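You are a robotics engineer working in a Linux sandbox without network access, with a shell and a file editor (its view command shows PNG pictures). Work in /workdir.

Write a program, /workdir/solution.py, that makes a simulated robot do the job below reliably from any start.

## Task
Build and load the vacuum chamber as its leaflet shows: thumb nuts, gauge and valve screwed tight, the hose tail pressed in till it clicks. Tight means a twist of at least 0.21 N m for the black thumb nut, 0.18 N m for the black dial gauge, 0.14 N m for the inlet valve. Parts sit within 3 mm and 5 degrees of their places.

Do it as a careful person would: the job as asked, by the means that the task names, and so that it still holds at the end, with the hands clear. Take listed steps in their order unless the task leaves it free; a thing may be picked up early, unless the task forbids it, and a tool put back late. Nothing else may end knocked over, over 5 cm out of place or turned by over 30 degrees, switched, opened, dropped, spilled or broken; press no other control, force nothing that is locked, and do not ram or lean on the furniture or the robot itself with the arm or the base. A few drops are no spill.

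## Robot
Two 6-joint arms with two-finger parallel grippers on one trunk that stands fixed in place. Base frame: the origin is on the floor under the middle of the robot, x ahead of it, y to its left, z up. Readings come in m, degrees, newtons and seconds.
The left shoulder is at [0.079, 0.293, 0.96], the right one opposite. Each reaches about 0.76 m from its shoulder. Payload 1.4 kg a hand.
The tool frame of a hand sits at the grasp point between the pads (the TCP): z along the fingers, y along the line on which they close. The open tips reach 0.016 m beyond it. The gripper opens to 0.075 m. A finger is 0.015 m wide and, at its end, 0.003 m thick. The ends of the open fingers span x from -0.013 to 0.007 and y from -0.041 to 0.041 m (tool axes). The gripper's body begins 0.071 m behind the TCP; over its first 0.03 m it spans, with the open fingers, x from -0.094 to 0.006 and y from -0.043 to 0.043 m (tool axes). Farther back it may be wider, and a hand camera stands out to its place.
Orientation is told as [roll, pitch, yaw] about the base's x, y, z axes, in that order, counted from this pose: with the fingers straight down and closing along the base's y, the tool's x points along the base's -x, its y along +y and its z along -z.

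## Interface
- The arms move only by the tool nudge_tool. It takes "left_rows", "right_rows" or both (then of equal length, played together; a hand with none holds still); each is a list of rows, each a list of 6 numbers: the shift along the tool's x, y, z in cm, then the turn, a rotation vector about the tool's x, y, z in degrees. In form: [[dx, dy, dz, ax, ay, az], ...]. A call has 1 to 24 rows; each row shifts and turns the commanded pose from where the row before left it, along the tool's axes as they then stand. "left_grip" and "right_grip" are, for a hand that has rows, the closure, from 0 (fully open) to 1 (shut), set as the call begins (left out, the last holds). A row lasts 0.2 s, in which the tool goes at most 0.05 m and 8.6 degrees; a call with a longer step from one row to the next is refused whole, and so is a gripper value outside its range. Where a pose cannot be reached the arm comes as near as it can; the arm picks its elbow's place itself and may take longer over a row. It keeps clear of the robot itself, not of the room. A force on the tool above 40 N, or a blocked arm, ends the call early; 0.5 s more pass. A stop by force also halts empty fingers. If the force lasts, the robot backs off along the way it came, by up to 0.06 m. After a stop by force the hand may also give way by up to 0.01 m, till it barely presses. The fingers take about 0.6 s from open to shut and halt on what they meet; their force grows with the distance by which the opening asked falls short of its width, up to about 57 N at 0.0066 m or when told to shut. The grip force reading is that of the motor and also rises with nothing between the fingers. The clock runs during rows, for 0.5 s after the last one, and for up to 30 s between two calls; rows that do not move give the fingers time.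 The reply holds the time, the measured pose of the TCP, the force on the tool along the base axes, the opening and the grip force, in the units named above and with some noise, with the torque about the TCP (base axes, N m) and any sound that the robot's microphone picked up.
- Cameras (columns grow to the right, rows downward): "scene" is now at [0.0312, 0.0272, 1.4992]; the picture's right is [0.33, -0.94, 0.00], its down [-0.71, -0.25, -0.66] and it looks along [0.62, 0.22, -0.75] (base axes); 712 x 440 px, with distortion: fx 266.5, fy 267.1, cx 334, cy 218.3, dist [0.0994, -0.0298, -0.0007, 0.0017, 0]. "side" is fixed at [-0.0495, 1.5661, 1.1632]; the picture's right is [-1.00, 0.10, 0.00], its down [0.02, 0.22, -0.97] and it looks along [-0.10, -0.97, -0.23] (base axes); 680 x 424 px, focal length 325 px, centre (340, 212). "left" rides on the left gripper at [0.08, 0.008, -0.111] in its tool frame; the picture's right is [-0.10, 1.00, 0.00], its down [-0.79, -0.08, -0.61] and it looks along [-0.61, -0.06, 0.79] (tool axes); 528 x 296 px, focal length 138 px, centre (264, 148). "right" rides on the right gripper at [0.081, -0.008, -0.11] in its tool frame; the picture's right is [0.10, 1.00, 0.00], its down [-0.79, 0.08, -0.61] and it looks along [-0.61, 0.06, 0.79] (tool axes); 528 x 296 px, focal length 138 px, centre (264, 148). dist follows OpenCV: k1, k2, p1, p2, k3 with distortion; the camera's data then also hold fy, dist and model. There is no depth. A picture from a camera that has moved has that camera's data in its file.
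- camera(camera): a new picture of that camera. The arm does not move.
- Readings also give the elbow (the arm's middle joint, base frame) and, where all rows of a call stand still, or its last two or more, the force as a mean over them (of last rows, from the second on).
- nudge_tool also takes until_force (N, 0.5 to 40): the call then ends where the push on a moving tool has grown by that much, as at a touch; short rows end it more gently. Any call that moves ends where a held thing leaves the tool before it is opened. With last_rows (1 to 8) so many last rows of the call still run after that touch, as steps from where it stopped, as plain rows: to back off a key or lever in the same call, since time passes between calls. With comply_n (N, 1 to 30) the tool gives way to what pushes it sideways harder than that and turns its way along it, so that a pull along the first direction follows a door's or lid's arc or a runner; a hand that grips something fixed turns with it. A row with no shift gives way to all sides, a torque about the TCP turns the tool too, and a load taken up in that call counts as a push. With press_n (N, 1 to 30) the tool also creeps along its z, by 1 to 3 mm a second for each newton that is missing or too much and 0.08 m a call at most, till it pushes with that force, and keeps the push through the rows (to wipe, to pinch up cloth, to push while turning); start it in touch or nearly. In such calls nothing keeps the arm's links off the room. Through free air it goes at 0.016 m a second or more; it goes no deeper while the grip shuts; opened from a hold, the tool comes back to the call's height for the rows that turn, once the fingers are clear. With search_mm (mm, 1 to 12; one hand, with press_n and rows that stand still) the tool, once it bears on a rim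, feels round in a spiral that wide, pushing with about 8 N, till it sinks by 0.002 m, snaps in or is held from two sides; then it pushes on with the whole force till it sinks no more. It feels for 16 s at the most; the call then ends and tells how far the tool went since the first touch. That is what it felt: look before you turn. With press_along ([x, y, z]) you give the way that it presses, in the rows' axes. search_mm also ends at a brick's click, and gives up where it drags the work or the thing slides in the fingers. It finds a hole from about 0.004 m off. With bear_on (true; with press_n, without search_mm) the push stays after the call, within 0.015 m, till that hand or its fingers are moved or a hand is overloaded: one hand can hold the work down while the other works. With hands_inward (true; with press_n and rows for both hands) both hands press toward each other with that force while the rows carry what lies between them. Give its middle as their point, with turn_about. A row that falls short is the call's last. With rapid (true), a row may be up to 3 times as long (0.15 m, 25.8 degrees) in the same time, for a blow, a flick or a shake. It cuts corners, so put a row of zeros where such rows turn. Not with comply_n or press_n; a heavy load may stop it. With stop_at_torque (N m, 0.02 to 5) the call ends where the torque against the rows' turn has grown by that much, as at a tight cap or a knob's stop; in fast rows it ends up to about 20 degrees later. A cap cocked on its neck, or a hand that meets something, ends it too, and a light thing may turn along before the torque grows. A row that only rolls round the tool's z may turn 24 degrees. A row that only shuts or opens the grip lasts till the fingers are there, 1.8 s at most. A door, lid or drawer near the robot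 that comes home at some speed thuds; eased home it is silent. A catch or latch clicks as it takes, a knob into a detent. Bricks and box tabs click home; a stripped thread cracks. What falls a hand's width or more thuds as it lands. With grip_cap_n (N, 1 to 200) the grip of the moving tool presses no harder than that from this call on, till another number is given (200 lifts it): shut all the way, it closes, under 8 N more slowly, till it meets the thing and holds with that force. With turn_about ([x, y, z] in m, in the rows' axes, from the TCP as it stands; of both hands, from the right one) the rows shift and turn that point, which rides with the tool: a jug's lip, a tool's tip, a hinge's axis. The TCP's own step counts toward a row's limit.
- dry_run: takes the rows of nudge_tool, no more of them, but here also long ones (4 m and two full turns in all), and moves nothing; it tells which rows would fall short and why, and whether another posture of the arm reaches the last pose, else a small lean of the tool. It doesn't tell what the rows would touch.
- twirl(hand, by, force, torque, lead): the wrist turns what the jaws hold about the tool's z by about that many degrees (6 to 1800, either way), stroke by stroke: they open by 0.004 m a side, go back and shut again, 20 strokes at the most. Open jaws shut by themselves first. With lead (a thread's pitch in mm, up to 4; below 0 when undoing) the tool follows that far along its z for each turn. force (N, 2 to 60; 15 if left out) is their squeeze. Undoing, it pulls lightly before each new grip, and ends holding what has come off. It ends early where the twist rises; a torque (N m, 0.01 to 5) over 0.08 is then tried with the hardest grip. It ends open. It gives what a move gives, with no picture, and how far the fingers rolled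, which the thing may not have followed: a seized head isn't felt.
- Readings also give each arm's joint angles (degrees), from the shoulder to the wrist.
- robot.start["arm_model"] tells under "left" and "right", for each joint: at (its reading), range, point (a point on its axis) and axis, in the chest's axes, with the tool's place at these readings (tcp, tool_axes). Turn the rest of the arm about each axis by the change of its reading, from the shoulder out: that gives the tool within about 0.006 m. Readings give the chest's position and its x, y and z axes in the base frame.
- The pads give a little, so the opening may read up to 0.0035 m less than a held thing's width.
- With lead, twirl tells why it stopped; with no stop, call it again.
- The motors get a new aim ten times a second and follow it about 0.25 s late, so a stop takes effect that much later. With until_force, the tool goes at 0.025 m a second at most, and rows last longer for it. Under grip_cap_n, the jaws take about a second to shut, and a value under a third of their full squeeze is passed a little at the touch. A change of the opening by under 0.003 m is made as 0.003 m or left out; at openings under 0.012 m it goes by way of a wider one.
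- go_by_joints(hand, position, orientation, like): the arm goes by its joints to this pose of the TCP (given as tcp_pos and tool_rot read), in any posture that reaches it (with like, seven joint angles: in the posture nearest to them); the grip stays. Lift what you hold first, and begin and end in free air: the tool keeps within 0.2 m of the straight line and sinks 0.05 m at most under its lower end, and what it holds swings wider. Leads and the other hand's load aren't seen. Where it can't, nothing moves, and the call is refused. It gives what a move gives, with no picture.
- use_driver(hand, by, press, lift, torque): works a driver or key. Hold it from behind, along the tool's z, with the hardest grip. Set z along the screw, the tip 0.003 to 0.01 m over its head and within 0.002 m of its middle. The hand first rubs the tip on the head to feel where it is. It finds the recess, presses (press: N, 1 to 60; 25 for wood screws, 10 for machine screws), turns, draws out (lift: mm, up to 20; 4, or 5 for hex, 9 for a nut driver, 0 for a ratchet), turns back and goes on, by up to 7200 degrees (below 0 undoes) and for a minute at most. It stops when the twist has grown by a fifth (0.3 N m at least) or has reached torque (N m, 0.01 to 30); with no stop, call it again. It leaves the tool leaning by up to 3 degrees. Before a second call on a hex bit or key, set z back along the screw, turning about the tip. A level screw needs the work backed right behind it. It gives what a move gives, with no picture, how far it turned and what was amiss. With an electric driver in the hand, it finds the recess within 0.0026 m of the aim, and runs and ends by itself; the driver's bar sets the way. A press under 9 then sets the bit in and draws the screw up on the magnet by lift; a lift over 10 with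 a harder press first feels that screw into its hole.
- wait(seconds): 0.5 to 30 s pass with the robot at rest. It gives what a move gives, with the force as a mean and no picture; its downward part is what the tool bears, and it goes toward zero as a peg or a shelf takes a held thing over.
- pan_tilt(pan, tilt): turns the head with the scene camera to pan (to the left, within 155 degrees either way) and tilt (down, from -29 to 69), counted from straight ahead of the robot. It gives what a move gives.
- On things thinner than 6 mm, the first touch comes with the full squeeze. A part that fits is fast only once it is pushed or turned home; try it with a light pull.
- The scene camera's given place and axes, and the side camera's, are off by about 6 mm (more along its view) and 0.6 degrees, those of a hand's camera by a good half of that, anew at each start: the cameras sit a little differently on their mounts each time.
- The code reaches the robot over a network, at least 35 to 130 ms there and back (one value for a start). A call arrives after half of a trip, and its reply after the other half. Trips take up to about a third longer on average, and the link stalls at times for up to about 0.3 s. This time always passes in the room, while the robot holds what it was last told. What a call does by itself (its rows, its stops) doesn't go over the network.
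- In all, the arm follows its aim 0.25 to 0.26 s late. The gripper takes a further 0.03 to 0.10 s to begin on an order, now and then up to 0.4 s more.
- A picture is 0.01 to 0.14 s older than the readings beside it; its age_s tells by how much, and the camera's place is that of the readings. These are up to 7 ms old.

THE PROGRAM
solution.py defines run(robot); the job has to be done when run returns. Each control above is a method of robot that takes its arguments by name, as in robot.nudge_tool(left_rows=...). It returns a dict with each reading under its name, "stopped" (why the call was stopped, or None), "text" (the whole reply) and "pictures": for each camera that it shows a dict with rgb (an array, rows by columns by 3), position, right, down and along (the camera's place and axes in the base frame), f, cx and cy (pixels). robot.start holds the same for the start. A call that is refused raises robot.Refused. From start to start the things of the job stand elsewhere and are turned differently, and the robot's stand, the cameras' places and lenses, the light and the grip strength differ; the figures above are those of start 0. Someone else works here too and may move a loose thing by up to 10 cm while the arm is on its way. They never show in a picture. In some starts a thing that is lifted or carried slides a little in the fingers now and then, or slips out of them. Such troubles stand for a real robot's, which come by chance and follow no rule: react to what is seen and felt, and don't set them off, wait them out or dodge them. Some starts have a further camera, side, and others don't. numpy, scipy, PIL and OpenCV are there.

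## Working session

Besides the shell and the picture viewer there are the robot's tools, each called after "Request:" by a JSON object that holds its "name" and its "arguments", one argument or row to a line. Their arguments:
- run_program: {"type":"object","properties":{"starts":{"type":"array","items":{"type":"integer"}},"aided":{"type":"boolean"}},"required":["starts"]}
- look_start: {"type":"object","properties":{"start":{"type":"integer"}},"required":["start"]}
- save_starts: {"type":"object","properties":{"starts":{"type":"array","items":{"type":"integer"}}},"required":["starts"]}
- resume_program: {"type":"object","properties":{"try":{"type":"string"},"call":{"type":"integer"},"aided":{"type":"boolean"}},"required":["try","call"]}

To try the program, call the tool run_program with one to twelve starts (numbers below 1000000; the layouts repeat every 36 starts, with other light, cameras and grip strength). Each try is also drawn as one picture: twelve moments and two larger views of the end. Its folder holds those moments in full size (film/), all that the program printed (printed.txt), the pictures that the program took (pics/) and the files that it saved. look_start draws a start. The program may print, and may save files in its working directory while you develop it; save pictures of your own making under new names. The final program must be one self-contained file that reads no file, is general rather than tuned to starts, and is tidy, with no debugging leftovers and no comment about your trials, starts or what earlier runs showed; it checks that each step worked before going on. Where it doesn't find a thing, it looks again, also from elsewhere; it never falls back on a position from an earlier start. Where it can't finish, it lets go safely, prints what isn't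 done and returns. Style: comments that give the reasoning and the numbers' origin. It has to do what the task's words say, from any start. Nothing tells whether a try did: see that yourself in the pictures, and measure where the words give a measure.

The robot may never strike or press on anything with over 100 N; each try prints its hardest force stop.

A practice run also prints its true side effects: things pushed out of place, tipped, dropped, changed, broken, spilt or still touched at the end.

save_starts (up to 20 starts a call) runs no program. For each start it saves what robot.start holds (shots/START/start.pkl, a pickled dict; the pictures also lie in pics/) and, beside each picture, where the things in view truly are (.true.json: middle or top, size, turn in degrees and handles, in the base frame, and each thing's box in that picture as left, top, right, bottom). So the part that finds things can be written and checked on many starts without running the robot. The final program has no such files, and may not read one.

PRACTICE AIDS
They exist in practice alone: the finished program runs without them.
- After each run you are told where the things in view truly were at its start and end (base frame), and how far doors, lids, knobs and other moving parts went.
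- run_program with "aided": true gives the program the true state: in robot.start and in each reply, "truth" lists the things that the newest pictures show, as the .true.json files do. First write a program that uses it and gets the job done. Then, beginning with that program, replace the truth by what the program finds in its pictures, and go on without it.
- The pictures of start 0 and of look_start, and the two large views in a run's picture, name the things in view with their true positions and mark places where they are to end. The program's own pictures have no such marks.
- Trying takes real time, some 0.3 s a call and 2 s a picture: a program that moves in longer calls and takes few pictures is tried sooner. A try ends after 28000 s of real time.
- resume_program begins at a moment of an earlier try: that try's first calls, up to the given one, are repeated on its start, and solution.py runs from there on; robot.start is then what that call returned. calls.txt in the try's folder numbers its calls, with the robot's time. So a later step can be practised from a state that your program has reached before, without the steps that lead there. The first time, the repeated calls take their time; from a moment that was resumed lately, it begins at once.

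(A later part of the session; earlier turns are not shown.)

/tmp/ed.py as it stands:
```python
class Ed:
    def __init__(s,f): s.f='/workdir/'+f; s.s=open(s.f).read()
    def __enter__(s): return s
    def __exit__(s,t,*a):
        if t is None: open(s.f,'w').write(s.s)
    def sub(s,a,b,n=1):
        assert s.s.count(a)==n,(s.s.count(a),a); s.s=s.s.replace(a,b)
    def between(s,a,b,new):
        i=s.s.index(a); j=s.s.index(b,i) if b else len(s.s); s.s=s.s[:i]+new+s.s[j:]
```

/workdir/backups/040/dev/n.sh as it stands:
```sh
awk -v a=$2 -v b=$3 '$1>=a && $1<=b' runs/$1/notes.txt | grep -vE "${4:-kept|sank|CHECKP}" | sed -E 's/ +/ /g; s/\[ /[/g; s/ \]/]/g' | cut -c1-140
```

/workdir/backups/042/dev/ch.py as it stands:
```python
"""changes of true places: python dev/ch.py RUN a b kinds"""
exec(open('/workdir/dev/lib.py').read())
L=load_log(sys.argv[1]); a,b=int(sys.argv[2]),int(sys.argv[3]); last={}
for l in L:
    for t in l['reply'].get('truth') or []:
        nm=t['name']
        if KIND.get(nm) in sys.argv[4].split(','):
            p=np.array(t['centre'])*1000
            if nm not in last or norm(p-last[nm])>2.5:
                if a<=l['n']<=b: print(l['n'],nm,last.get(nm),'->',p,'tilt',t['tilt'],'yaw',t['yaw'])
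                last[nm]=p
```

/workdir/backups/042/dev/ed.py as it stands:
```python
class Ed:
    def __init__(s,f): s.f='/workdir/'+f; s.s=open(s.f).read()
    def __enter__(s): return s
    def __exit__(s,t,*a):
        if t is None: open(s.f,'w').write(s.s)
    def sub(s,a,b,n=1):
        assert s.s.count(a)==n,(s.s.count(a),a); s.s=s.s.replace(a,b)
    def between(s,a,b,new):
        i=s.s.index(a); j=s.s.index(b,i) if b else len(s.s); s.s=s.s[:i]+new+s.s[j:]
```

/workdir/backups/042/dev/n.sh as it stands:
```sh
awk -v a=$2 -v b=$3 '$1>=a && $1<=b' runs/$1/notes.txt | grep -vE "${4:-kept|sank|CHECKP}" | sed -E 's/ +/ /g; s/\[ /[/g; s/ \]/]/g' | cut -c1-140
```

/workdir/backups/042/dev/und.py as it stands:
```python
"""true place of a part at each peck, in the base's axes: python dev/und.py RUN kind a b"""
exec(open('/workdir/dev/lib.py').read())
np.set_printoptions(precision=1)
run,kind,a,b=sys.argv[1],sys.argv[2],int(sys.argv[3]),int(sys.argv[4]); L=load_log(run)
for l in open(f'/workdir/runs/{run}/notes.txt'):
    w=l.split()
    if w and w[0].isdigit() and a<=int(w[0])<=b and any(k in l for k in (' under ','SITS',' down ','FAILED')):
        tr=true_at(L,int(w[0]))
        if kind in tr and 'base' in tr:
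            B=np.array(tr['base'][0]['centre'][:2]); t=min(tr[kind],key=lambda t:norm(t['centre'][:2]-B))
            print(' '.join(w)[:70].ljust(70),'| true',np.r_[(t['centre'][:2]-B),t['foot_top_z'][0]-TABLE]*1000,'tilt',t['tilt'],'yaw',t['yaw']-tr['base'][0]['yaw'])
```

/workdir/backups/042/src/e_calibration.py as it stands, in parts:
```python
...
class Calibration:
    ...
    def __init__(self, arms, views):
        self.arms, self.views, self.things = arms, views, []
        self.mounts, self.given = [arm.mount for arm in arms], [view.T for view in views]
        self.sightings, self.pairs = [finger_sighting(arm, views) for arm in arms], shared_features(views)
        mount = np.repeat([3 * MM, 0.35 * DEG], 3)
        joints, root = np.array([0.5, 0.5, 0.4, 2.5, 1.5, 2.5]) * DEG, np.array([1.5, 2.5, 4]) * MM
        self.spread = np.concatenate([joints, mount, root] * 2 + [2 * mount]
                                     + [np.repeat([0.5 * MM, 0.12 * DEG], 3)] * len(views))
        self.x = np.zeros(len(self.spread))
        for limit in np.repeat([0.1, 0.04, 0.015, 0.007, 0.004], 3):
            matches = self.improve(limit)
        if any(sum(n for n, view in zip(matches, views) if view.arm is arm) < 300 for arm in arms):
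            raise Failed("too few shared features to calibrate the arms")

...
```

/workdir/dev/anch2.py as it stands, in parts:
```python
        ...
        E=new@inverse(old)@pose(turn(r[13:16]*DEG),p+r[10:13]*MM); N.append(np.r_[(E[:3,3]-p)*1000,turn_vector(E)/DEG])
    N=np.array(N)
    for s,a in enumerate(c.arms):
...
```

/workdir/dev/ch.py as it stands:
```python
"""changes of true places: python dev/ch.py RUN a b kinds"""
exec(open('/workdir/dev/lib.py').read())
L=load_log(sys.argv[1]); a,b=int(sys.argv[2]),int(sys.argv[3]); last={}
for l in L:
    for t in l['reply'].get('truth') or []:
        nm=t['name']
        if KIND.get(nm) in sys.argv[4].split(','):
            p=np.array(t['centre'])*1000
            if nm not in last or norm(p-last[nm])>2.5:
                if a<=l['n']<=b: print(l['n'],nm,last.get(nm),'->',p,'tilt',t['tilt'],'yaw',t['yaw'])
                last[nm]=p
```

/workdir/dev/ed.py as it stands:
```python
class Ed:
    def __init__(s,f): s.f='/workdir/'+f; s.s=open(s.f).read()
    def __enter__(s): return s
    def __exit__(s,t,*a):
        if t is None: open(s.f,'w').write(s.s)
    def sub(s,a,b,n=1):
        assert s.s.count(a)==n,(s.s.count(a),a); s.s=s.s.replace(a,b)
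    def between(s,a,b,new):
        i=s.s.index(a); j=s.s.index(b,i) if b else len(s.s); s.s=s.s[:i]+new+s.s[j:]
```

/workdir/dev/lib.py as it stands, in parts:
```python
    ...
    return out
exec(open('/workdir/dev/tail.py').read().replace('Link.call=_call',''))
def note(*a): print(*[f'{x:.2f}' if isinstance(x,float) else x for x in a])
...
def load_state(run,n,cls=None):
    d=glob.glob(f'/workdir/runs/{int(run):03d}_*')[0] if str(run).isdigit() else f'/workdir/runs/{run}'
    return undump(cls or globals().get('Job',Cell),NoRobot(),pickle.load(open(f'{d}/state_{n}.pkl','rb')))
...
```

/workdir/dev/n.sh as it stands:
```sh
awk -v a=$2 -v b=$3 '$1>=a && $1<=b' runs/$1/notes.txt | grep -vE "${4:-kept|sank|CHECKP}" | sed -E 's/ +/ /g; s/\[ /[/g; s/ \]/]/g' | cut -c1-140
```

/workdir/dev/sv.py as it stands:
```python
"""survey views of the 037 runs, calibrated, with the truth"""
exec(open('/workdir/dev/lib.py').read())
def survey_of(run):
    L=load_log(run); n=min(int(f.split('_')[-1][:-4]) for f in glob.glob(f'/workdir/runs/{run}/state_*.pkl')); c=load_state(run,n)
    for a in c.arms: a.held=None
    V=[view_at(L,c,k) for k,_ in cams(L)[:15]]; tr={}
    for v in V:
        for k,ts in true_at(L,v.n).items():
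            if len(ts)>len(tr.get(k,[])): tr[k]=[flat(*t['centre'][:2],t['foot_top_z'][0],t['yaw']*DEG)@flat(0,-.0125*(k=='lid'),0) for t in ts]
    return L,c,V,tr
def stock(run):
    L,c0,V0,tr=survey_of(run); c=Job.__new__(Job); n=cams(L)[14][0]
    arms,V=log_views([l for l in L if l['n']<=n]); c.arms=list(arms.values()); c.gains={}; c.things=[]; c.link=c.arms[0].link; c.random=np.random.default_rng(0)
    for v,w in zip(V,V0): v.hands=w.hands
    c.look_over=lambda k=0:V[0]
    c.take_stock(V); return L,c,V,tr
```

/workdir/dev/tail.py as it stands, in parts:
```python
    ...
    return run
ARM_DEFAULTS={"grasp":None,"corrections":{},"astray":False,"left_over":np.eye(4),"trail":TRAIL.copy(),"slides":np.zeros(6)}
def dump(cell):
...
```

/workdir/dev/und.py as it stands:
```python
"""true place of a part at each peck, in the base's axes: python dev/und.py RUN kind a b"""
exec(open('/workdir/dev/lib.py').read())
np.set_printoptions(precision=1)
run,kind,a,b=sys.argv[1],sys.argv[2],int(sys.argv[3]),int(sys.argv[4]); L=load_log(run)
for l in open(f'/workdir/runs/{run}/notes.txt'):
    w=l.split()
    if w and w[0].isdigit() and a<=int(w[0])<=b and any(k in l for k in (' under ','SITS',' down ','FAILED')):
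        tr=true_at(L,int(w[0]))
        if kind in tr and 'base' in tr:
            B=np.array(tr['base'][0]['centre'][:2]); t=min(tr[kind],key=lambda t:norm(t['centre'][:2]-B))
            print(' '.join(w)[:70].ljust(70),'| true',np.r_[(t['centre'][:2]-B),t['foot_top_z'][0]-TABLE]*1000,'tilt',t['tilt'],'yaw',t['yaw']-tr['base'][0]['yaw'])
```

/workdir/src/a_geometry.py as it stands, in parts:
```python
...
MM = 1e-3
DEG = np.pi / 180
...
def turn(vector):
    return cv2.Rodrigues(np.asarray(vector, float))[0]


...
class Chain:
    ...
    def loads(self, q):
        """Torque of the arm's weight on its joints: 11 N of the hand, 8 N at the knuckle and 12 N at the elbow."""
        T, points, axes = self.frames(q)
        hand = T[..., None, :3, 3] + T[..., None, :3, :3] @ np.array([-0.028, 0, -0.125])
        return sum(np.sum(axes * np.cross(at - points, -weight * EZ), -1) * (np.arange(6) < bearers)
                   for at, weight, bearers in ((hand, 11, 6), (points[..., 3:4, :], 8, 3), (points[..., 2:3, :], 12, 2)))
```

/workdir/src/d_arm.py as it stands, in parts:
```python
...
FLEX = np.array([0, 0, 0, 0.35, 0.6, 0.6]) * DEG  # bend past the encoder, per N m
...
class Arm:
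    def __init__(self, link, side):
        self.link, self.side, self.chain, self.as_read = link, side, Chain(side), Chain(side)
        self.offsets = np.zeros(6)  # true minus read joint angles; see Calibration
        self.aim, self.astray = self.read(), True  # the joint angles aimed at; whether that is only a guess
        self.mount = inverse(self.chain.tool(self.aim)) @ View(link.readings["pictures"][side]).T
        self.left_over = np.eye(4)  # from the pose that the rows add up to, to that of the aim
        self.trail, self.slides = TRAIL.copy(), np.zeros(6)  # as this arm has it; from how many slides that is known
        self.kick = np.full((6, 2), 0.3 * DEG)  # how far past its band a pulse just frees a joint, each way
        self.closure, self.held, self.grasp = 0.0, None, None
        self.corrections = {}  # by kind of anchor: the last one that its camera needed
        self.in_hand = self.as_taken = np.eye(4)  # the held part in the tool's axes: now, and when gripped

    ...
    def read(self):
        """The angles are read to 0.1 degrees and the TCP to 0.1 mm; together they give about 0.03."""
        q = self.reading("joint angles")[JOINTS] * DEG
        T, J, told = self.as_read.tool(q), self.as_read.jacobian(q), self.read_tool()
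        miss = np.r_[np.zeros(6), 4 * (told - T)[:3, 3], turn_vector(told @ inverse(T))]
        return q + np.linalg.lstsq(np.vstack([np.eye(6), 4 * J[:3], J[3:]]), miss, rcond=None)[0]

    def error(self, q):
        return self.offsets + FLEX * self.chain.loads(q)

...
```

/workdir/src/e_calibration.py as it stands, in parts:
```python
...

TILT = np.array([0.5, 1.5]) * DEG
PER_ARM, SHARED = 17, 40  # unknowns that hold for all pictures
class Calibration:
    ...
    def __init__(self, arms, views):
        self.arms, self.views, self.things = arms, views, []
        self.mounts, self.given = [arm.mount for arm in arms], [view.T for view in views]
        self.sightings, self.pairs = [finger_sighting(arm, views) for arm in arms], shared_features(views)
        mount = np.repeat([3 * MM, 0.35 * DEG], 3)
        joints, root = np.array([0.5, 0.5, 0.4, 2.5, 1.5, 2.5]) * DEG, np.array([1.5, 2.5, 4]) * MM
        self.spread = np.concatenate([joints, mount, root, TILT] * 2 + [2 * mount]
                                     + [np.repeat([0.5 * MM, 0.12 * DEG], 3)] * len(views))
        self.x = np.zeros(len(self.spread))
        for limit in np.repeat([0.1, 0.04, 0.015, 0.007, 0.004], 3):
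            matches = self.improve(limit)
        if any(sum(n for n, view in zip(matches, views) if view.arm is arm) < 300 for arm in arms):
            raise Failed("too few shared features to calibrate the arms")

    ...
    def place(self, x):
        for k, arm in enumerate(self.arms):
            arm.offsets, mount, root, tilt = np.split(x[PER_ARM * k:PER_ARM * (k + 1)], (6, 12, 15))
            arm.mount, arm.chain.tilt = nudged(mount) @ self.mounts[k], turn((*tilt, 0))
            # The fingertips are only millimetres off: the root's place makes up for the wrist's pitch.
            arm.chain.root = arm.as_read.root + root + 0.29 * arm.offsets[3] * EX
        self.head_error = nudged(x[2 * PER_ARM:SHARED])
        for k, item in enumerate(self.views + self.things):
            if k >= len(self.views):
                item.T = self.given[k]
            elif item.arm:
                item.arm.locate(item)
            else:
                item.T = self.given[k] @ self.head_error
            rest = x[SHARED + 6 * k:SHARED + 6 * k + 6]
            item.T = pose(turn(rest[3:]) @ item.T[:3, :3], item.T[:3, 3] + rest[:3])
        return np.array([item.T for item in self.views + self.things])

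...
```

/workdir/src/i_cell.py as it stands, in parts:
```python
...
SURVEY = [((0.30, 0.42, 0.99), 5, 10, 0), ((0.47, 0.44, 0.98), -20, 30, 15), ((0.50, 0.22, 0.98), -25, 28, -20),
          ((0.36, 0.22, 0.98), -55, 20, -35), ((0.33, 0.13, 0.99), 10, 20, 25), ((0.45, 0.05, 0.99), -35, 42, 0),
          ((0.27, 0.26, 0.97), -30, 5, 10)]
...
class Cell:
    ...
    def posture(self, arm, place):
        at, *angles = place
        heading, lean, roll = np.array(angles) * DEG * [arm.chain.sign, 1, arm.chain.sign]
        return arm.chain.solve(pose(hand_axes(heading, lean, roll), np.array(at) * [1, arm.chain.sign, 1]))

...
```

```bash
cd /workdir && cat > /tmp/e.py <<'EOF'
exec(open('dev/ed.py').read())
with Ed('src/d_arm.py') as e:
    e.sub("self.offsets = np.zeros(6)  # true minus read joint angles; see Calibration","self.offsets, self.flex = np.zeros(6), FLEX.copy()  # true minus read joint angles; see Calibration")
    e.sub("return self.offsets + FLEX * self.chain.loads(q)","return self.offsets + self.flex * self.chain.loads(q)")
with Ed('src/e_calibration.py') as e:
    e.sub("turn((*tilt, 0))\n","turn((*tilt, 0))\n            arm.flex[1] = -tilt[1] / MOMENT\n            arm.flex[2] = arm.flex[1] * ELB\n")
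    e.sub("TILT = np","MOMENT, ELB = 6.0, 0\nTILT = np")
with Ed('dev/tail.py') as e:
    e.sub('ARM_DEFAULTS={','ARM_DEFAULTS={"flex":FLEX.copy(),')
EOF
python /tmp/e.py; python - <<'EOF'
exec(open('/workdir/dev/lib.py').read())
c=load_state('042_start37',970); a=c.arms[0]
print([a.chain.loads(c.posture(a,p))[1:4].round(1) for p in SURVEY], a.chain.loads(np.array([19,18,88,74,89,19])*DEG), a.chain.loads(np.array([69,55,71,31,85,0])*DEG))
EOF
(python dev/anch2.py 042_start37 042_start38 > /tmp/o1 2>&1 & python dev/anch2.py 042_start36 042_start49 > /tmp/o2 2>&1; wait; tail -n 20 /tmp/o1 /tmp/o2)
```

```text
[array([4.7, 4.8, 0. ]), array([8.4, 5.1, 0.3]), array([8.2, 5.2, 0.5]), array([4.6, 5.1, 0.3]), array([5.1, 5.1, 0.3]), array([7.4, 5.5, 0.7]), array([ 3.6,  4.7, -0.1])] [ 0.    7.15  4.62 -0.17  0.07 -0.  ] [ 0.   11.47  4.77  0.33  0.04 -0.01]
==> /tmp/o1 <==
042_start37 left tilt [ 0.25 -0.72] off [-0.48 -0.31  0.05  0.41 -0.71 -1.96] root [ 1.99 -0.67  0.5 ]
    J1 35 [ 1.51  0.71  1.94 -0.51  0.72 -0.02] -> [ 2.29  1.11 -0.28 -0.18  0.3   0.02]
042_start37 right tilt [-0.07 -0.25] off [-0.13  0.    0.14  2.86  0.32  1.22] root [14.2   0.79  0.3 ]
    J1 8 [-0.12 -0.67  0.95 -0.19 -0.21  0.1 ] -> [ 0.6  -0.29  0.95 -0.19 -0.61  0.09]
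    J1 54 [ 1.95  0.81  1.33  0.16  0.47 -0.24] -> [ 2.57  0.86 -0.02  0.1   0.29 -0.26]
[0.99 0.97 0.56] 0.8571105827624688
[1.94 1.3  0.79] 0.9027271158383638
042_start38 left tilt [-0.01 -0.36] off [-0.12 -0.2  -0.12 -0.65 -0.19  2.46] root [-3.19  0.06  1.62]
    J1 19 [ 1.51 -0.67  1.29 -0.18  0.27  0.21] -> [ 1.37 -0.84  0.42 -0.17  0.07  0.18]
    J1 31 [ 1.01 -0.9   2.24  0.02  0.36  0.02] -> [ 0.97 -0.86  0.53  0.11  0.22  0.  ]
042_start38 right tilt [-0.16 -0.62] off [ 0.26 -0.05  0.09  0.35  0.98 -0.42] root [ 1.19 -0.48  3.68]
    J1 12 [ 0.21 -0.01  1.37  0.04  0.43  0.11] -> [ 0.43 -0.34 -0.11 -0.14  0.36  0.1 ]
    J1 49 [ 0.87 -1.46  4.89  0.72  0.4  -0.06] -> [ 0.81 -1.95 -0.41  0.1   0.37 -0.06]

==> /tmp/o2 <==
042_start36 left tilt [-0.23 -0.35] off [ 0.29 -0.05 -0.08 -2.87  2.33  2.01] root [-14.89   0.19   2.7 ]
    J1 32 [ 1.08 -0.14  0.6  -0.07  0.3   0.18] -> [ 1.09  0.01 -0.15 -0.13  0.12  0.15]
042_start36 right tilt [-0.18 -0.61] off [-0.2  -0.35  0.04  1.98 -1.    0.32] root [10.32 -0.47 -0.48]
    J1 12 [ 2.27 -0.25 -0.37  0.03  0.28 -0.03] -> [ 2.8  -0.68 -0.09 -0.16  0.19 -0.02]
    J1 44 [ 2.91  0.66  2.87  0.7   0.57 -0.07] -> [ 2.64  0.06 -0.81  0.02  0.57 -0.08]
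042_start49 left tilt [ 0.04 -0.21] off [-0.36 -0.01 -0.23 -3.27 -1.33  1.5 ] root [-16.57   2.87   3.48]
    J1 19 [ 1.03 -1.63  0.13 -0.1   0.22  0.26] -> [ 1.06 -1.71 -0.63 -0.07  0.14  0.28]
    J1 34 [ 0.27 -1.36  1.16 -0.03  0.02  0.18] -> [ 0.34 -1.26 -0.35  0.08 -0.02  0.2 ]
042_start49 right tilt [-0.15 -0.45] off [-0.28 -0.01  0.03 -0.52 -1.37 -0.8 ] root [-2.96 -2.31  2.16]
    J1 12 [-0.74  0.01  0.5   0.12  0.13  0.1 ] -> [-0.39 -0.24 -0.2  -0.02  0.06  0.11]
    J1 42 [ 1.2  -0.56  2.3   0.45  0.32 -0.02] -> [ 1.17 -0.87 -1.99 -0.03  0.39 -0.02]
```

```bash
cd /workdir && sed -i 's/^    N=np.array(N)$/    N=np.array(N); print("RMS",run,np.sqrt((A[:,10:16]**2).mean(0)),np.sqrt((N**2).mean(0)),N[:,2].mean().round(2))/' dev/anch2.py; R="042_start37 042_start38 042_start40 042_start57 042_start59 040_start22 040_start16"; (python dev/anch2.py MOMENT=6 $R > /tmp/o1 2>&1 & python dev/anch2.py MOMENT=9 $R > /tmp/o2 2>&1; wait; grep RMS /tmp/o1; grep RMS /tmp/o2 | sed 's/\[[^]]*\]//')
```

```text
RMS 042_start37 [2.01 1.17 2.07 0.44 0.63 0.24] [2.48 1.17 0.72 0.25 0.39 0.25] -0.08
RMS 042_start38 [1.22 1.4  3.83 0.54 0.43 0.26] [1.22 1.66 0.9  0.19 0.37 0.26] -0.05
RMS 042_start40 [1.59 1.16 1.41 0.35 0.33 0.33] [1.47 1.15 1.06 0.2  0.28 0.32] -0.71
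RMS 042_start57 [1.6  2.07 1.5  0.36 0.3  0.92] [1.61 2.1  1.5  0.25 0.3  0.92] -0.89
RMS 042_start59 [1.04 1.31 1.35 0.38 0.39 0.23] [0.97 1.15 1.11 0.25 0.36 0.24] -0.76
RMS 040_start22 [1.43 1.32 2.98 0.48 0.44 0.32] [1.68 1.12 1.14 0.24 0.39 0.32] -0.33
RMS 040_start16 [1.59 1.73 2.07 0.42 0.23 0.26] [1.63 1.72 0.43 0.22 0.22 0.26] 0.04
RMS 042_start37  [2.46 1.18 0.87 0.23 0.33 0.24] -0.19
RMS 042_start38  [1.16 1.6  0.9  0.18 0.26 0.26] -0.13
RMS 042_start40  [1.4  1.13 1.   0.2  0.23 0.32] -0.66
RMS 042_start57  [1.6  2.08 1.46 0.25 0.26 0.92] -0.88
RMS 042_start59  [0.91 1.16 1.1  0.25 0.29 0.24] -0.78
RMS 040_start22  [1.64 1.1  1.1  0.25 0.3  0.32] -0.39
RMS 040_start16  [1.58 1.69 0.43 0.22 0.17 0.26] 0.07
```

```bash
cd /workdir && cat > /tmp/e.py <<'EOF'
exec(open('dev/ed.py').read())
with Ed('src/e_calibration.py') as e:
    e.sub("            arm.flex[1] = -tilt[1] / MOMENT\n            arm.flex[2] = arm.flex[1] * ELB\n","            arm.flex[1] = -tilt[1] / 9  # the root bows under the arm's moment, and is upright at about 9 N m\n")
    e.sub("MOMENT, ELB = 6.0, 0\nTILT = np.array([0.5, 1.5]) * DEG\n","")
    e.sub("""        mount = np.repeat([3 * MM, 0.35 * DEG], 3)
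        joints, root = np.array([0.5, 0.5, 0.4, 2.5, 1.5, 2.5]) * DEG, np.array([1.5, 2.5, 4]) * MM
""","""        joints, mount = np.array([0.5, 0.5, 0.4, 2.5, 1.5, 2.5]) * DEG, np.repeat([3 * MM, 0.35 * DEG], 3)
        root = np.r_[np.array([1.5, 2.5, 4]) * MM, np.array([0.5, 1.5]) * DEG]
""")
    e.sub("root, TILT] * 2","root] * 2")
EOF
python /tmp/e.py; bash dev/n.sh 042_start43 36 130 "stops so|jogged|watch|sank|kept|candidate|CHECKP|anchor|held|sight|grasp|opening" | head -24; bash dev/n.sh 042_start43 500 1200 "stops so|jogged|sank|kept|candidate|CHECKP|anchor|held|miss|target" | head -70
```

```text
 36 SITE [0.46 0.06 0.74]
 36 ASIDE nut left 0.58 0.97 18.00 [429.1 145. 740.3] yaw 0.0 tilt 0.0 [388.8 200. 740.] yaw 70.0 tilt 0.0
 52 ASIDE nut left 0.37 0.61 18.00 [451.7 10.9 740.2] yaw 0.0 tilt 0.0 [478.8 340. 740.] yaw 100.0 tilt 0.0
 54 FAILED the nut is not where it was
 62 inspected nut [451.74 10.88 740.] 0.00 [459.3 9. 753.6] yaw 165.0 tilt 90.0
 72 inspected nut [472. 63. 740.] 0.62 [470.7 61.1 742.4] yaw 0.0 tilt 0.6
 82 inspected nut [514. -99. 740.] 0.62 [470.7 61.1 742.4] yaw 0.0 tilt 0.6
 82 ASIDE nut right 0.87 1.15 30.00 [470.7 61.1 740.2] yaw 0.0 tilt 0.0 [578.8 -250. 740.] yaw 90.0 tilt 0.0
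 100 DRAG left 13.90 47.00 [-127.07 -69.35 0.15] [36.71 27. 29.72]
 110 pull [-11.43 -6.19 0.01 0. 0. 0.] [-5.42 1.86 1.84] -0.08 4.20
 111 pull [-12.79 -5.73 0.01 0. 0. -0.01] [1.19 1.79 1.] 0.19 4.20
 112 pull [-12.49 -5.28 0.01 0. 0. 0.01] [-2.76 -1.55 1.53] -0.07 4.20
 113 pull [-13.18 -5.67 0.01 0. 0. 0.] [3.85 0.06 0.54] 0.09 4.20
 114 pull [-12.21 -5.65 0.01 0. 0. 0.01] [-1.43 -2.84 0.76] -0.05 4.20
 115 pull [-12.57 -6.36 0.01 0. 0. 0.01] [3.07 -0.85 0.2] 0.02 4.20
 116 pull [-11.8 -6.58 0.01 0. 0. 0.01] [0.59 -2.02 0.15] 0.02 3.80
 117 pull [-11.66 -7.08 0.01 0. 0. 0.01] [-2.94 -2.62 0.3] -0.19 3.80
 118 pull [-12.39 -7.74 0.01 0. 0. -0.01] [0.84 1.25 -0.35] -0.39 3.70
 119 pull [-12.18 -7.42 0.01 0. 0. -0.04] [-0.08 0.9 -0.82] -0.16 3.50
 128 BASE [460.4 57.3 739.9] yaw -92.8 tilt 0.1 [461.1 59.4 737.5] yaw -91.4 tilt 0.7 0.36
 128 PLAN black gasket left 1.59 30.00 11.30
 503 under 5.04 at [-0.05 -0.67 -0.] [-1.24 -0.33]
 504 down [-0.45 -0.34 1.33] [0.02 -0.34 0.03]
 509 SITS red gasket [-1. 0.08 0.16] [0.52 0.39 0.] 0.84 0.94
 509 PLAN lid right 1.48 42.00 26.00
 511 sight lid [1.9 0.15 1.79] 0.16 0.82 0.90
 513 sight lid [-0.19 -0.71 2.13] 0.05 0.82 0.88
 515 at grasp [-1.54 0.27 -0.65] [0.09 -0.18 -0.06]
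 516 opening 26.60 57.7
 523 watch 3.17 False [-116.28 169.67 47.82]
 539 under -1.64 at [-0.07 0.13 -0.01] [-0.15 0.66]
 552 under -1.89 at [-0.79 -0.3 -0.09] [-0.67 0.38]
 562 under -2.60 at [0.05 -0.46 0.15] [0.05 0.36]
 571 under -1.92 at [0.44 0.5 0.07] [0.34 0.84]
 580 under -2.06 at [-1.11 -0.45 0.12] [-0.4 -0.44]
 592 under -2.53 at [1.11 1.65 0.17] [1.09 2.13]
 606 under -2.38 at [0.46 0.69 0.15] [0.32 1.18]
 616 under -1.87 at [0.26 -0.59 -0.07] [0. -0.13]
 631 under -0.49 at [-1.03 -0.71 0.54] [-0.84 0.23]
 639 FAILED the lid does not go into its seat
 644 watch 4.11 True [-116.68 170.04 48.19]
 659 under -3.07 at [0. 0.15 -0.04] [0.69 0.36]
 664 under -3.01 at [0.33 -0.14 -0.06] [0.7 -0.03]
 675 under -2.40 at [0.02 -0.12 0.19] [-0.01 0.31]
 685 under -3.28 at [-0.46 -0.15 0.23] [-0.16 0.2]
 701 under -2.38 at [0.16 0.61 0.08] [0.41 1.15]
 709 under -2.10 at [0.19 -0.81 -0.08] [0.41 -0.43]
 725 under -2.77 at [1.31 0.34 -0.61] [1.54 0.67]
 737 under -0.98 at [-0.97 -0.4 0.1] [-0.93 -0.33]
 749 under -2.84 at [-0.43 -0.06 0.67] [-0.34 0.34]
 757 FAILED the lid does not go into its seat
 767 PLAN lid right 1.93 36.00 26.00
 769 sight lid [0.01 0.47 1.93] 0.13 0.92 0.88
 771 sight lid [0.03 0.03 1.89] 0.03 0.87 0.88
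 773 at grasp [-1.43 -1.1 -0.52] [0.06 -0.5 -0.14]
 774 opening 26.60 58.1
 779 watch 4.09 True [-116.67 170.03 48.24]
 794 under -3.42 at [-0.13 -0.26 0.05] [-0.31 0.68]
 802 under -4.01 at [0.3 -0.02 0.17] [0.93 -0.01]
 812 under -4.19 at [1.64 0.53 1.6] [1.72 1.67]
 825 under -3.45 at [-2.28 0.06 2.17] [-1.81 0.16]
 844 under -4.70 at [4.42 -0.34 -1.33] [5.02 -0.34]
 860 under -3.53 at [0.2 0.13 -0.23] [0.34 0.64]
 877 under -3.97 at [1.96 -0.4 0.55] [1.82 0.24]
 894 under -3.62 at [0.12 0.23 0.07] [-0.1 1.24]
 906 under -3.80 at [-0.65 -0.57 -0.12] [-0.13 0.]
 912 FAILED the lid does not go into its seat
 917 watch 4.08 True [-116.53 170.16 48.32]
 937 under -2.47 at [-0.08 0.05 -0.1] [-0.05 0.48]
 946 under -3.21 at [-0.8 0.21 -0.19] [-0.57 0.7]
 966 under -3.79 at [-1.54 0.16 0.19] [-1.34 0.78]
 984 under -1.42 at [0.75 1.72 0.07] [0.64 2.36]
 992 under -2.05 at [0.04 0.01 0.93] [0.15 0.29]
1005 under -3.08 at [-1.72 -0.28 0.3] [-1.63 0.28]
1017 under -3.11 at [-0.04 -0.09 -0.4] [0.49 0.23]
1031 under -0.57 at [0.39 0.88 -0.52] [0.42 0.96]
1058 under -0.46 at [1.06 2.19 -0.53] [1.67 1.69]
1060 FAILED the lid does not go into its seat
1074 PLAN lid right 1.06 36.00 26.00
1076 sight lid [3.68 2.17 1.15] 0.76 0.90 0.78
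1078 sight lid [0.16 -1.81 1.61] -0.34 0.88 0.76
1081 at grasp [-0.53 -1.07 -0.3] [-0.64 -0.44 0.06]
1082 opening 26.60 58.6
1086 watch 4.22 True [-116.52 170.15 48.36]
1105 under -1.51 at [-0.14 0.32 0.05] [0.27 0.93]
1122 under 6.63 at [-1.05 0.01 0.24] [-1. -0.13]
1123 down [-2.92 0.64 -0.93] [-0.35 -0.11 0.34]
1128 SITS lid [-0.36 0.09 0.14] [-0.12 0.01 0.13] 0.68 0.81
1128 PLAN washer left 0.76 24.00 22.00
1132 sight washer [0.42 -0.46 0.] -0.00 0.85 0.84
1134 sight washer [-0.05 -0.12 0.] -0.00 0.80 0.84
```

```bash
cd /workdir && grep -h " BASE " runs/04[02]_*/notes.txt | awk '{printf "%s ",$NF}'; echo; python dev/ch.py 042_start43 36 1660 base | head -30; bash dev/n.sh 042_start43 119 128 "jogged|sank|kept"; bash dev/n.sh 042_start43 520 562 "stops so|jogged|sank|kept|candidate|CHECKP" | head -44; python dev/und.py 042_start43 lid 500 1125 | head -40
```

```text
0.67 0.70 0.82 0.84 0.68 0.80 0.64 0.82 0.76 0.68 0.36 0.75 0.79 0.66 
111 chamber base [584. 132. 820.] -> [564. 124. 820.] tilt 0 yaw -91.0
112 chamber base [564. 124. 820.] -> [555. 121. 820.] tilt 0 yaw -91.0
113 chamber base [555. 121. 820.] -> [537. 112. 820.] tilt 0 yaw -91.0
114 chamber base [537. 112. 820.] -> [529. 108. 820.] tilt 0 yaw -91.0
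115 chamber base [529. 108. 820.] -> [512.  99. 820.] tilt 0 yaw -90.0
116 chamber base [512.  99. 820.] -> [503.  94. 820.] tilt 0 yaw -90.0
117 chamber base [503.  94. 820.] -> [494.  88. 820.] tilt 0 yaw -90.0
118 chamber base [494.  88. 820.] -> [478.  77. 820.] tilt 0 yaw -89.0
119 chamber base [478.  77. 820.] -> [466.  70. 820.] tilt 0 yaw -89.0
1440 chamber base [466.  70. 820.] -> [467.  73. 822.] tilt 2 yaw -90.0
1444 chamber base [467.  73. 822.] -> [519.  95. 825.] tilt 5 yaw -64.0
1446 chamber base [519.  95. 825.] -> [517.  93. 822.] tilt 3 yaw -64.0
1448 chamber base [517.  93. 822.] -> [513.  96. 823.] tilt 4 yaw -68.0
1449 chamber base [513.  96. 823.] -> [510.  97. 824.] tilt 4 yaw -70.0
1451 chamber base [510.  97. 824.] -> [508. 100. 820.] tilt 0 yaw -73.0
 119 pull [-12.18 -7.42 0.01 0. 0. -0.04] [-0.08 0.9 -0.82] -0.16 3.50
 123 sight base [1.09 -1.87 -1.15] -0.68 0.43 0.69
 128 BASE [460.4 57.3 739.9] yaw -92.8 tilt 0.1 [461.1 59.4 737.5] yaw -91.4 tilt 0.7 0.36
 128 PLAN black gasket left 1.59 30.00 11.30
 520 held [-0.07 0.14 -0.09] [0.18 0.14 0.08] 0.76 0.75 0.85 26.60
 523 watch 3.17 False [-116.28 169.67 47.82]
 525 anchor right [7.39 9.58 4.04] [-0.47 0.7 -0.34] 0.74 0.18
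 525 held [0.1 0.03 -0.08] [0.06 -0.2 0.23] 0.65 0.62 0.85 26.60
 528 anchor right [7.81 10.23 2.5] [-0.07 0.57 -0.45] 0.73 0.14
 528 anchor left [5.38 7.82 0.04] [0.26 0.29 1.73] 0.68 0.20
 528 held [-0.14 0.07 -0.23] [0.1 -0.08 -0.04] 0.55 0.43 0.85 26.60
 528 miss [2.86 3.11] 0.21 askew 1.19 above 8.45
 534 anchor right [6.62 9.66 3.41] [-0.03 0.48 -0.3] 0.80 0.13
 534 anchor left [6.43 7.26 -1.29] [-0.2 -0.11 1.81] 0.63 0.19
 534 held [0.17 -0.2 0.08] [0.03 -0.53 0.42] 0.42 0.44 0.85 26.60
 534 miss [-1.41 -1.03] 0.08 askew 0.37 above 3.88
 539 under -1.64 at [-0.07 0.13 -0.01] [-0.15 0.66]
 545 anchor right [5.9 10.57 2.92] [0.11 0.71 -0.34] 0.83 0.13
 545 anchor left [6.72 7.59 -1.98] [0.09 -0.14 1.73] 0.69 0.19
 545 held [0.29 -0.27 0.01] [-0.02 -0.6 0.45] 0.42 0.42 0.85 26.60
 545 miss [-0.26 -0.46] -0.11 askew 0.72 above 7.60
 552 under -1.89 at [-0.79 -0.3 -0.09] [-0.67 0.38]
 557 anchor right [7. 10.48 1.89] [0. 0.73 -0.44] 0.75 0.14
 557 anchor left [5.87 7.76 -0.6] [-0.08 0.08 1.83] 0.69 0.19
 557 held [0.14 -0.06 0.02] [-0.02 -0.2 0.12] 0.53 0.53 0.85 26.60
 557 miss [1.39 0.65] 0.12 askew 0.69 above 6.48
 562 under -2.60 at [0.05 -0.46 0.15] [0.05 0.36]
503 under 5.04 at [-0.05 -0.67 -0. ] [-1.24 -0.33]                     | true [ 201. -199.   12.] tilt 0 yaw 10.0
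504 down [-0.45 -0.34 1.33] [ 0.02 -0.34 0.03]                         | true [ 201. -199.   12.] tilt 0 yaw 10.0
509 SITS red gasket [-1. 0.08 0.16] [0.52 0.39 0. ] 0.84 0.94          | true [ 201. -199.   12.] tilt 0 yaw 10.0
539 under -1.64 at [-0.07 0.13 -0.01] [-0.15 0.66]                     | true [ 13.   2. 159.] tilt 1 yaw -2.0
552 under -1.89 at [-0.79 -0.3 -0.09] [-0.67 0.38]                     | true [ 13.   2. 159.] tilt 1 yaw -2.0
562 under -2.60 at [ 0.05 -0.46 0.15] [0.05 0.36]                      | true [ 15.   2. 160.] tilt 1 yaw -2.0
571 under -1.92 at [0.44 0.5 0.07] [0.34 0.84]                         | true [ 14.   4. 160.] tilt 0 yaw -2.0
580 under -2.06 at [-1.11 -0.45 0.12] [-0.4 -0.44]                     | true [ 13.   2. 159.] tilt 1 yaw -2.0
592 under -2.53 at [1.11 1.65 0.17] [1.09 2.13]                        | true [ 15.   4. 160.] tilt 0 yaw -2.0
606 under -2.38 at [0.46 0.69 0.15] [0.32 1.18]                        | true [ 14.   3. 160.] tilt 0 yaw -2.0
616 under -1.87 at [ 0.26 -0.59 -0.07] [ 0. -0.13]                     | true [ 14.   2. 159.] tilt 1 yaw -3.0
631 under -0.49 at [-1.03 -0.71 0.54] [-0.84 0.23]                     | true [ 13.   2. 159.] tilt 1 yaw -2.0
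639 FAILED the lid does not go into its seat                           | true [  9.  -1. 159.] tilt 1 yaw -2.0
659 under -3.07 at [ 0. 0.15 -0.04] [0.69 0.36]                        | true [ 15.   3. 160.] tilt 1 yaw -1.0
664 under -3.01 at [ 0.33 -0.14 -0.06] [ 0.7 -0.03]                    | true [ 15.   3. 160.] tilt 1 yaw -1.0
675 under -2.40 at [ 0.02 -0.12 0.19] [-0.01 0.31]                     | true [ 15.   3. 159.] tilt 1 yaw -2.0
685 under -3.28 at [-0.46 -0.15 0.23] [-0.16 0.2 ]                     | true [ 15.   3. 159.] tilt 1 yaw -1.0
701 under -2.38 at [0.16 0.61 0.08] [0.41 1.15]                        | true [ 14.   2. 159.] tilt 1 yaw -2.0
709 under -2.10 at [ 0.19 -0.81 -0.08] [ 0.41 -0.43]                   | true [ 13.   1. 159.] tilt 1 yaw -3.0
725 under -2.77 at [ 1.31 0.34 -0.61] [1.54 0.67]                      | true [ 16.   3. 160.] tilt 1 yaw -3.0
737 under -0.98 at [-0.97 -0.4 0.1 ] [-0.93 -0.33]                     | true [ 12.   3. 158.] tilt 1 yaw -2.0
749 under -2.84 at [-0.43 -0.06 0.67] [-0.34 0.34]                     | true [ 14.   2. 159.] tilt 1 yaw -2.0
757 FAILED the lid does not go into its seat                           | true [ 10.   0. 159.] tilt 1 yaw -2.0
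794 under -3.42 at [-0.13 -0.26 0.05] [-0.31 0.68]                     | true [ 14.   2. 160.] tilt 1 yaw -2.0
802 under -4.01 at [ 0.3 -0.02 0.17] [ 0.93 -0.01]                     | true [ 15.   2. 160.] tilt 1 yaw -2.0
812 under -4.19 at [1.64 0.53 1.6 ] [1.72 1.67]                        | true [ 16.   3. 160.] tilt 1 yaw 0.0
825 under -3.45 at [-2.28 0.06 2.17] [-1.81 0.16]                      | true [ 11.   2. 160.] tilt 0 yaw 0.0
844 under -4.70 at [ 4.42 -0.34 -1.33] [ 5.02 -0.34]                   | true [ 18.  -1. 160.] tilt 1 yaw -3.0
860 under -3.53 at [ 0.2 0.13 -0.23] [0.34 0.64]                       | true [ 14.   2. 160.] tilt 1 yaw -2.0
877 under -3.97 at [ 1.96 -0.4 0.55] [1.82 0.24]                       | true [ 16.   2. 160.] tilt 0 yaw -1.0
894 under -3.62 at [0.12 0.23 0.07] [-0.1 1.24]                        | true [ 14.   3. 158.] tilt 1 yaw -2.0
906 under -3.80 at [-0.65 -0.57 -0.12] [-0.13 0. ]                     | true [ 14.   2. 159.] tilt 1 yaw -3.0
912 FAILED the lid does not go into its seat                           | true [  8.  -1. 161.] tilt 2 yaw -2.0
937 under -2.47 at [-0.08 0.05 -0.1 ] [-0.05 0.48]                     | true [ 14.   1. 160.] tilt 0 yaw -2.0
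946 under -3.21 at [-0.8 0.21 -0.19] [-0.57 0.7 ]                      | true [ 14.   3. 160.] tilt 0 yaw -1.0
966 under -3.79 at [-1.54 0.16 0.19] [-1.34 0.78]                      | true [ 13.   1. 160.] tilt 0 yaw -1.0
984 under -1.42 at [0.75 1.72 0.07] [0.64 2.36]                        | true [ 15.   5. 160.] tilt 0 yaw -1.0
992 under -2.05 at [0.04 0.01 0.93] [0.15 0.29]                        | true [ 14.   3. 160.] tilt 0 yaw -1.0
1005 under -3.08 at [-1.72 -0.28 0.3 ] [-1.63 0.28]                    | true [ 13.   1. 159.] tilt 1 yaw -1.0
1017 under -3.11 at [-0.04 -0.09 -0.4 ] [0.49 0.23]                    | true [ 15.   1. 160.] tilt 0 yaw -2.0
```

```bash
cd /workdir && bash dev/n.sh 042_start43 1362 1460 "stops so|jogged|sank|kept|candidate|CHECKP|watch| off \[[^]]*\] [-0-9.]*$" | head -60; cat src/ib_seeking.py
```

```text
1363 anchor right [2.83 7.46 4.16] [0.06 0.44 1.22] 0.50 0.22
1363 target [0.02 0.01 -0.09] 0.65 1.00
1363 held [-0.01 0.09 0.03] [0.01 0.05 0.01] 0.79 0.79 0.49 29.10
1363 miss [-0.43 -0.14] 0.05 askew 0.65 above 4.55
1364 hook touch [-3.77 0.08 -1.53] tip -17.00 [1.2 0.8 0.8]
1365 hook swept2.5 [-2.12 -0.16 -2.76] tip -17.00 [-3.8 -2.5 3.1]
1366 hook swept4 [3.18 -0.36 -6.05] tip -17.00 [-2. -1.1 0.1]
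1367 hook level [1.56 -2.01 -15.19] tip -17.00 [-3.7 -3.1 1.3]
1368 hook tug [1.91 -1.38 -13.36] tip -17.00 [6.3 4.5 1.1]
1369 down [1.01 1.49 -2.34] [0.48 -0.25 -0.22]
1373 anchor right [5.15 9.71 3.94] [0.48 0.35 1.73] 0.74 0.28
1373 SITS nut [-0.06 -0.05 0.28] [0.04 0.16 -0.] 0.84 0.80
1373 CRANK nut left 140.00 36.00
1378 anchor left [7.25 5.03 8.71] [-0.67 -0.31 0.41] 0.47 0.35
1378 screw [0.4 -0.28 -0.42] [-0.12 0.29 -0.] 0.53 0.82
1380 FAILED the fingers have slipped off the nut
1384 CRANK nut left 140.00 36.00
1387 anchor left [5.84 4.24 9.19] [-1.36 0.21 0.98] 0.54 0.34
1387 screw [-0.1 0.36 -0.68] [-0.25 0.2 -0.] 0.56 0.80
1390 FAILED the fingers have slipped off the nut
1402 inspected nut [535.27 57.75 876.85] 0.22 [548.3 70.6 894.3] yaw -153.2 tilt 104.5
1406 sightings [(np.float64(-0.23), array([667., 87., 740.])), (np.float64(-0.23), array([472., 42., 877.])), (np.float64(-0.22), array([466
1411 inspected nut [667. 87. 740.] 0.22 [548.3 70.6 894.3] yaw -153.2 tilt 104.5
1416 inspected nut [472. 42. 876.85] 0.32 [467.5 44.1 880.6] yaw -42.2 tilt 27.7
1420 inspected nut [466. 108. 876.85] 0.53 [465.4 98.7 878.] yaw -31.6 tilt 32.3
1422 sightings [(np.float64(-0.41), array([490., 18., 877.])), (np.float64(-0.31), array([415., 30., 877.])), (np.float64(-0.27), array([487
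1427 inspected nut [490. 18. 876.85] 0.53 [465.4 98.7 878.] yaw -31.6 tilt 32.3
1433 inspected nut [415. 30. 876.85] 0.73 [421. 10.4 883.2] yaw -45.0 tilt 0.6
1433 PLAN nut left 0.87 24.00 30.00
1435 sight nut [-0.69 0.32 -0.86] 0.00 0.70 0.69
1437 sight nut [-0.19 -0.12 -1.55] 0.00 0.70 0.68
1438 at grasp [-0.47 0.27 -0.26] [-0.01 0.12 -0.2]
1439 opening 28.80 38.1
1443 held [-0.48 -0. -0.73] [-0.07 -0.59 0.] 0.53 0.28 0.55 29.00
1445 anchor left [6.25 5.17 10.58] [-0.31 -0.1 -0.1] 0.13 0.56
1445 FAILED the base is not where it was
1451 ~ stopped in row 10 (left hand): the held thing left the tool; the commanded pose is now the measured one
1456 inspected base [461.19 59.51 876.85] 0.28 [484.4 67. 878.1] yaw 74.7 tilt 0.4
1458 sightings [(np.float64(-0.12), array([607., 255., 740.])), (np.float64(-0.08), array([568., 366., 740.])), (np.float64(-0.07), array([7


# ---------------------------------------------------------------------------
# Finding a part again after it has fallen or has been moved. What differs from the first
# pictures, and has its colours, tells where to look; two close pictures tell how it lies.
# ---------------------------------------------------------------------------

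HUES = {**{kind: paint[0][0] for kind, (_, paint) in PAINT.items()},
        **dict.fromkeys(("washer", "sinker", "lid"), "haze grey white"),
        "blank": "brass red", "ring": "blue grey", "nut": "black brass",
        "base": "blue grey white", "tube": "haze grey wood",
        "valve": "brass red grey", "gauge": "black white grey brass", "tail": "brass red"}


def hue_share(view, kind, pixels):
    view.shares = view.shares or colour_shares(view)
    return sample(sum(view.shares[name] for name in HUES[kind].split()), pixels) * view.usable(pixels)


def changes(view, before, places):
    """How surely the places look different in two pictures; a pixel's shift between them doesn't count."""
    now, then = sample(view.colour, view.project(places)), before.project(places)
    low, high = (sample(spread(before.colour, np.ones((3, 3))), then) for spread in (cv2.erode, cv2.dilate))
    differs = norm(np.maximum(np.maximum(low - now, now - high), 0) * [1, 2, 2])
    return np.where(before.usable(then), np.minimum(differs / 10, 1), 0.5)


def cheapest(places, costs, apart):
    """Costs and places, the cheapest first, no two nearer than `apart`."""
    costs = costs.copy()
    while costs.min() < np.inf:
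        place = places[costs.argmin()]
        yield costs.min(), place
        costs[norm(places - place) < apart] = np.inf


def reach_to(arm, points):
    return norm(points[..., :2] - arm.chain.root[:2])


class Seeking(Cell):
    def nearer_arm(self, thing):
        return min(self.arms, key=lambda arm: reach_to(arm, thing.T[:3, 3]))

    def on_floor(self, places, known):
        """The places brought to what a part would lie on there: the table, or a wide, flat thing."""
        places = places * [1, 1, 0] + TABLE * EZ
        for thing in known:
            if thing.kind in ("tray", "base", "lid", "battens"):
                plate = thing.body[0]
                over = plate.sideways(apply(inverse(thing.T), places)[..., :2]) < 0
                places[..., 2] = np.maximum(places[..., 2], over * (thing.T[2, 3] + plate.high))
        return places

    def lookouts(self):
        """Ever new pictures of the table: from the head, then from the hands."""
        yield self.look_over()
        behind = self.one("base").T[:3, 3] + 0.12 * EX  # what the chamber hides from the head
        for arm in self.arms:
            if self.watch(arm, behind + around(30, 0) * MM, pose(at=behind + EX), steep=True):
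                yield self.look(arm)
        for turn_number in range(1, len(HEAD_TURNS)):
            yield self.look_over(turn_number)
        for arm, place in itertools.product(self.arms, SURVEY[::2]):
            with contextlib.suppress(Failed):
                self.go(arm, self.posture(arm, place), 0.035)
                yield self.look(arm)

    def sightings(self, view, thing, lost_at):
        """The likeliest places of a lost part in a picture."""
        known, (low, high) = self.standing([thing]), WORKSPACE
        xs, ys = (np.arange(a, b, 3 * MM) for a, b in zip((self.front, low[1]), (high[0], self.left_end)))
        floor = self.on_floor(grid(xs, ys, 0).reshape(len(ys), len(xs), 3), known)
        places = floor + max(thing.size.min() / 2, 2 * MM) * EZ
        before = min(self.first_views, key=lambda first: norm(first.T[:3, 3] - view.T[:3, 3]))
        odds = changes(view, before, places) * hue_share(view, thing.kind, view.project(places))
        odds[odds > 0.1] *= unhidden(places[odds > 0.1], view.T[:3, 3], [(t.solids, t.T) for t in known] + view.hands)
        # A blot of the part's own size counts; a wider one is something else.
        width = thing.size.max() / 2.5 / (3 * MM)
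        odds = (cv2.GaussianBlur(odds, (0, 0), width) - cv2.GaussianBlur(odds, (0, 0), 3 * width)).ravel()
        floor = floor.reshape(-1, 3)
        costs = np.where(odds > 0.03, -odds / (1 + (norm(floor - lost_at) / 0.2) ** 2), np.inf)
        found = list(itertools.islice(cheapest(floor, costs, 0.6 * thing.size.max() + 12 * MM), 3))
        note("  sightings", [(round(cost, 2), np.round(place * 1000)) for cost, place in found])  #dev
        return [place for cost, place in found if cost < 0.4 * found[0][0]]

    def can_lie(self, thing, T, filling):
        """Whether a part, given by points that fill it, would rest on something at T, and not inside anything."""
        points, known = apply(T, filling), [t for t in self.standing([thing]) if t.kind != "unknown"]
        gaps = np.array([points[:, 2] - TABLE] + [t.distance(points, 10 * MM) for t in known])
        inside = gaps[[True] + [bool(t.solids) for t in known]].min(0) < -3 * MM
        return gaps.min() < 6 * MM and inside.mean() < 0.25

    def lying_fit(self, views, thing, place, last):
        """How a part lies near a place, if not as it did `last`: (how well that matches, its pose)."""
        def near(T, to=place, within=25 * MM + thing.size.max() / 2):
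            return norm((apply(T, thing.middle) - to)[:2]) < within

        former, filling = [last, thing.taken_from[0]], self.random.uniform(*thing.bounds, (2000, 3))
        filling = filling[thing.distance(apply(thing.T, filling), MM) < 0]
        others, starts = self.hiding(thing), list(filter(near, former))
        for rest in thing.rests() + [turn(tilt * DEG * EY) for tilt in (25, 50, 72) if thing.kind == "blank"]:
            slid = []
            for T in thing.laid_out(rest, place, 15 * DEG):
                outline = Outline(views[0], thing.solids, T, others)
                if len(outline.at) > 5:
                    shift, merit = outline.best_slide(T, 10 * MM + thing.size.max() / 3)
                    slid.append((merit, shifted(T, shift)))
            starts += [T for _, T in sorted(slid, key=lambda start: -start[0])[:4]]
        if thing.kind == "tray":  # its outline is the same either way round
            starts = [T for T in starts if T[:3, 0] @ last[:3, 0] > 0]

        def rated(T, propped):
            """Each edge found speaks for a pose and each missing one against; a propped pose needs more."""
            spread = level_spread(T, (6, 6, 6, 10, 10, 10) if propped else (5, 5, 1.5, 1, 1, 8))
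            fit = Fit(views, thing.solids, T, spread, others, (7, 5, 3, 2, 1.5, 1.5)[not propped:])
            outlines = [o for o in (Outline(view, thing.solids, fit.T, others) for view in views) if len(o.at)]
            if fit.seen < 0.3 or not outlines or not near(fit.T) or not self.can_lie(thing, fit.T, filling):
                return -np.inf, 0.0, T
            hue = np.hstack([hue_share(o.view, thing.kind, o.at + 1.5 * o.normals) for o in outlines]).mean()
            seen = sum(len(o.at) / o.whole for o in outlines) / len(views)
            match = fit.match / np.sqrt(thing.plainness) * min(hue / 0.4, 1) * min(seen / 0.4, 1)
            return (match - 0.3 - 0.1 * propped) * sum(o.weights.sum() for o in outlines), match, fit.T

        fits = [rated(T, propped) for T in starts for propped in (False, True)]
        for attempt in range(27):  # shake the best three, ever less
            T = sorted(fits, key=lambda fit: -fit[0])[attempt % 3][2] @ pose(at=thing.middle)
            shake = self.random.normal(0, np.repeat([5 * MM, 16 * DEG], 3)) * (1 - attempt / 27)
            fits.append(rated(T @ nudged(shake) @ pose(at=-thing.middle), True))
        self.all_fits = fits  #dev
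        _, match, T = max(fits, key=lambda fit: fit[0])
        if not any(near(T, apply(old, thing.middle), thing.size.max() / 2) for old in former):
            # Edges that were there from the start belong to something else.
            before = Fit(nearest_views(self.first_views, T, 3)[1:], thing.solids, T, (3, 3, 2, 1, 1, 1), reaches=(2, 1.5))
            match -= max(before.match - 0.15, 0)
        return match, T

    def keep_off(self, thing, place, radius):
        """While a part is sought, the hands stay over the height that it may have near a place."""
        height = max(15 * MM, *(np.ptp(thing.corners @ rest[2]) for rest in thing.rests()))
        room = Round((thing.size.max() / 2 + radius) / MM, (-400, height / MM))
        self.things = self.things + [Thing("unknown", flat(*place), [room])]

    def inspect(self, thing, place, last):
        """The same, from two close pictures taken across each other."""
        points, views = place + around(thing.size.max() / 2 + 10 * MM, 10 * MM), []
        nearer = min(self.arms, key=lambda arm: reach_to(arm, place))
        if norm((apply(last, thing.middle) - place)[:2]) > MM or apply(last, thing.corners)[:, 2].min() > place[2] + 15 * MM:
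            thing.T = thing.laid_out(np.eye(3), place)[0]
        self.keep_off(thing, place, 15 * MM)
        for arm in (nearer, nearer, self.other(nearer), self.other(nearer)):
            if len(views) < 2:
                with contextlib.suppress(Failed):
                    self.park(self.other(arm))
                if self.watch(arm, points, views[0].T if views else pose(at=place + EX), steep=True, sought=thing):
                    views.append(self.look(arm))
        return self.lying_fit(views, thing, place, last) if views else (0.0, last)

    def best_find(self, thing):
        """The same for the best of the places where a part may have got to."""
        last, lost_at = thing.T, self.on_floor(apply(thing.T, thing.middle), self.standing([thing]))
        best, tried, known = (0.0, last), [], self.things
        self.keep_off(thing, np.r_[lost_at[:2], TABLE], 0.1)
        self.things += [Thing("unknown", last, thing.body)] * (thing.fitted or thing.on_tray)
        sightings = (place for view in self.lookouts() for place in self.sightings(view, thing, lost_at))
        try:
            for place in itertools.chain([lost_at], sightings):
                if all(norm(place - other) > 10 * MM for other in tried[1:]):
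                    best = max(best, self.inspect(thing, place, last), key=lambda found: found[0])
                    tried.append(place)
                    note("  inspected", thing.kind, place * 1000, best[0], fmt(best[1]))  #dev
                    stayed = norm(apply(best[1], thing.middle) - apply(last, thing.middle)) < 3.5 * MM
                    if best[0] > (0.5 if stayed else 0.68 - 0.03 * len(tried)) or len(tried) > 9:
                        break
        finally:
            self.things, thing.T = known, last
        return best[0], thing.right_way_up(best[1])

    def locate(self, thing):
        """Search for a part. One that was built in counts as there unless it is plainly seen elsewhere."""
        last, (match, T) = thing.T, self.best_find(thing)
        shift = apply(T, thing.middle) - apply(last, thing.middle)
        tipped = tilt_of(inverse(T) @ last) > np.clip(6 * MM / thing.size.max(), 7 * DEG, 20 * DEG)
        as_before = abs(shift[2]) < 3.5 * MM and not tipped and not toppled(last)
        seated, thing.sought = thing.on_tray or thing.fitted, True
        if match < (0.6 if seated else 0.45) or (seated and as_before and norm(shift) < 3.5 * MM):
            return
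        thing.on_tray = thing.fitted = False
        if as_before:
            self.set_pose(thing, T)
        else:
            thing.T = T
```

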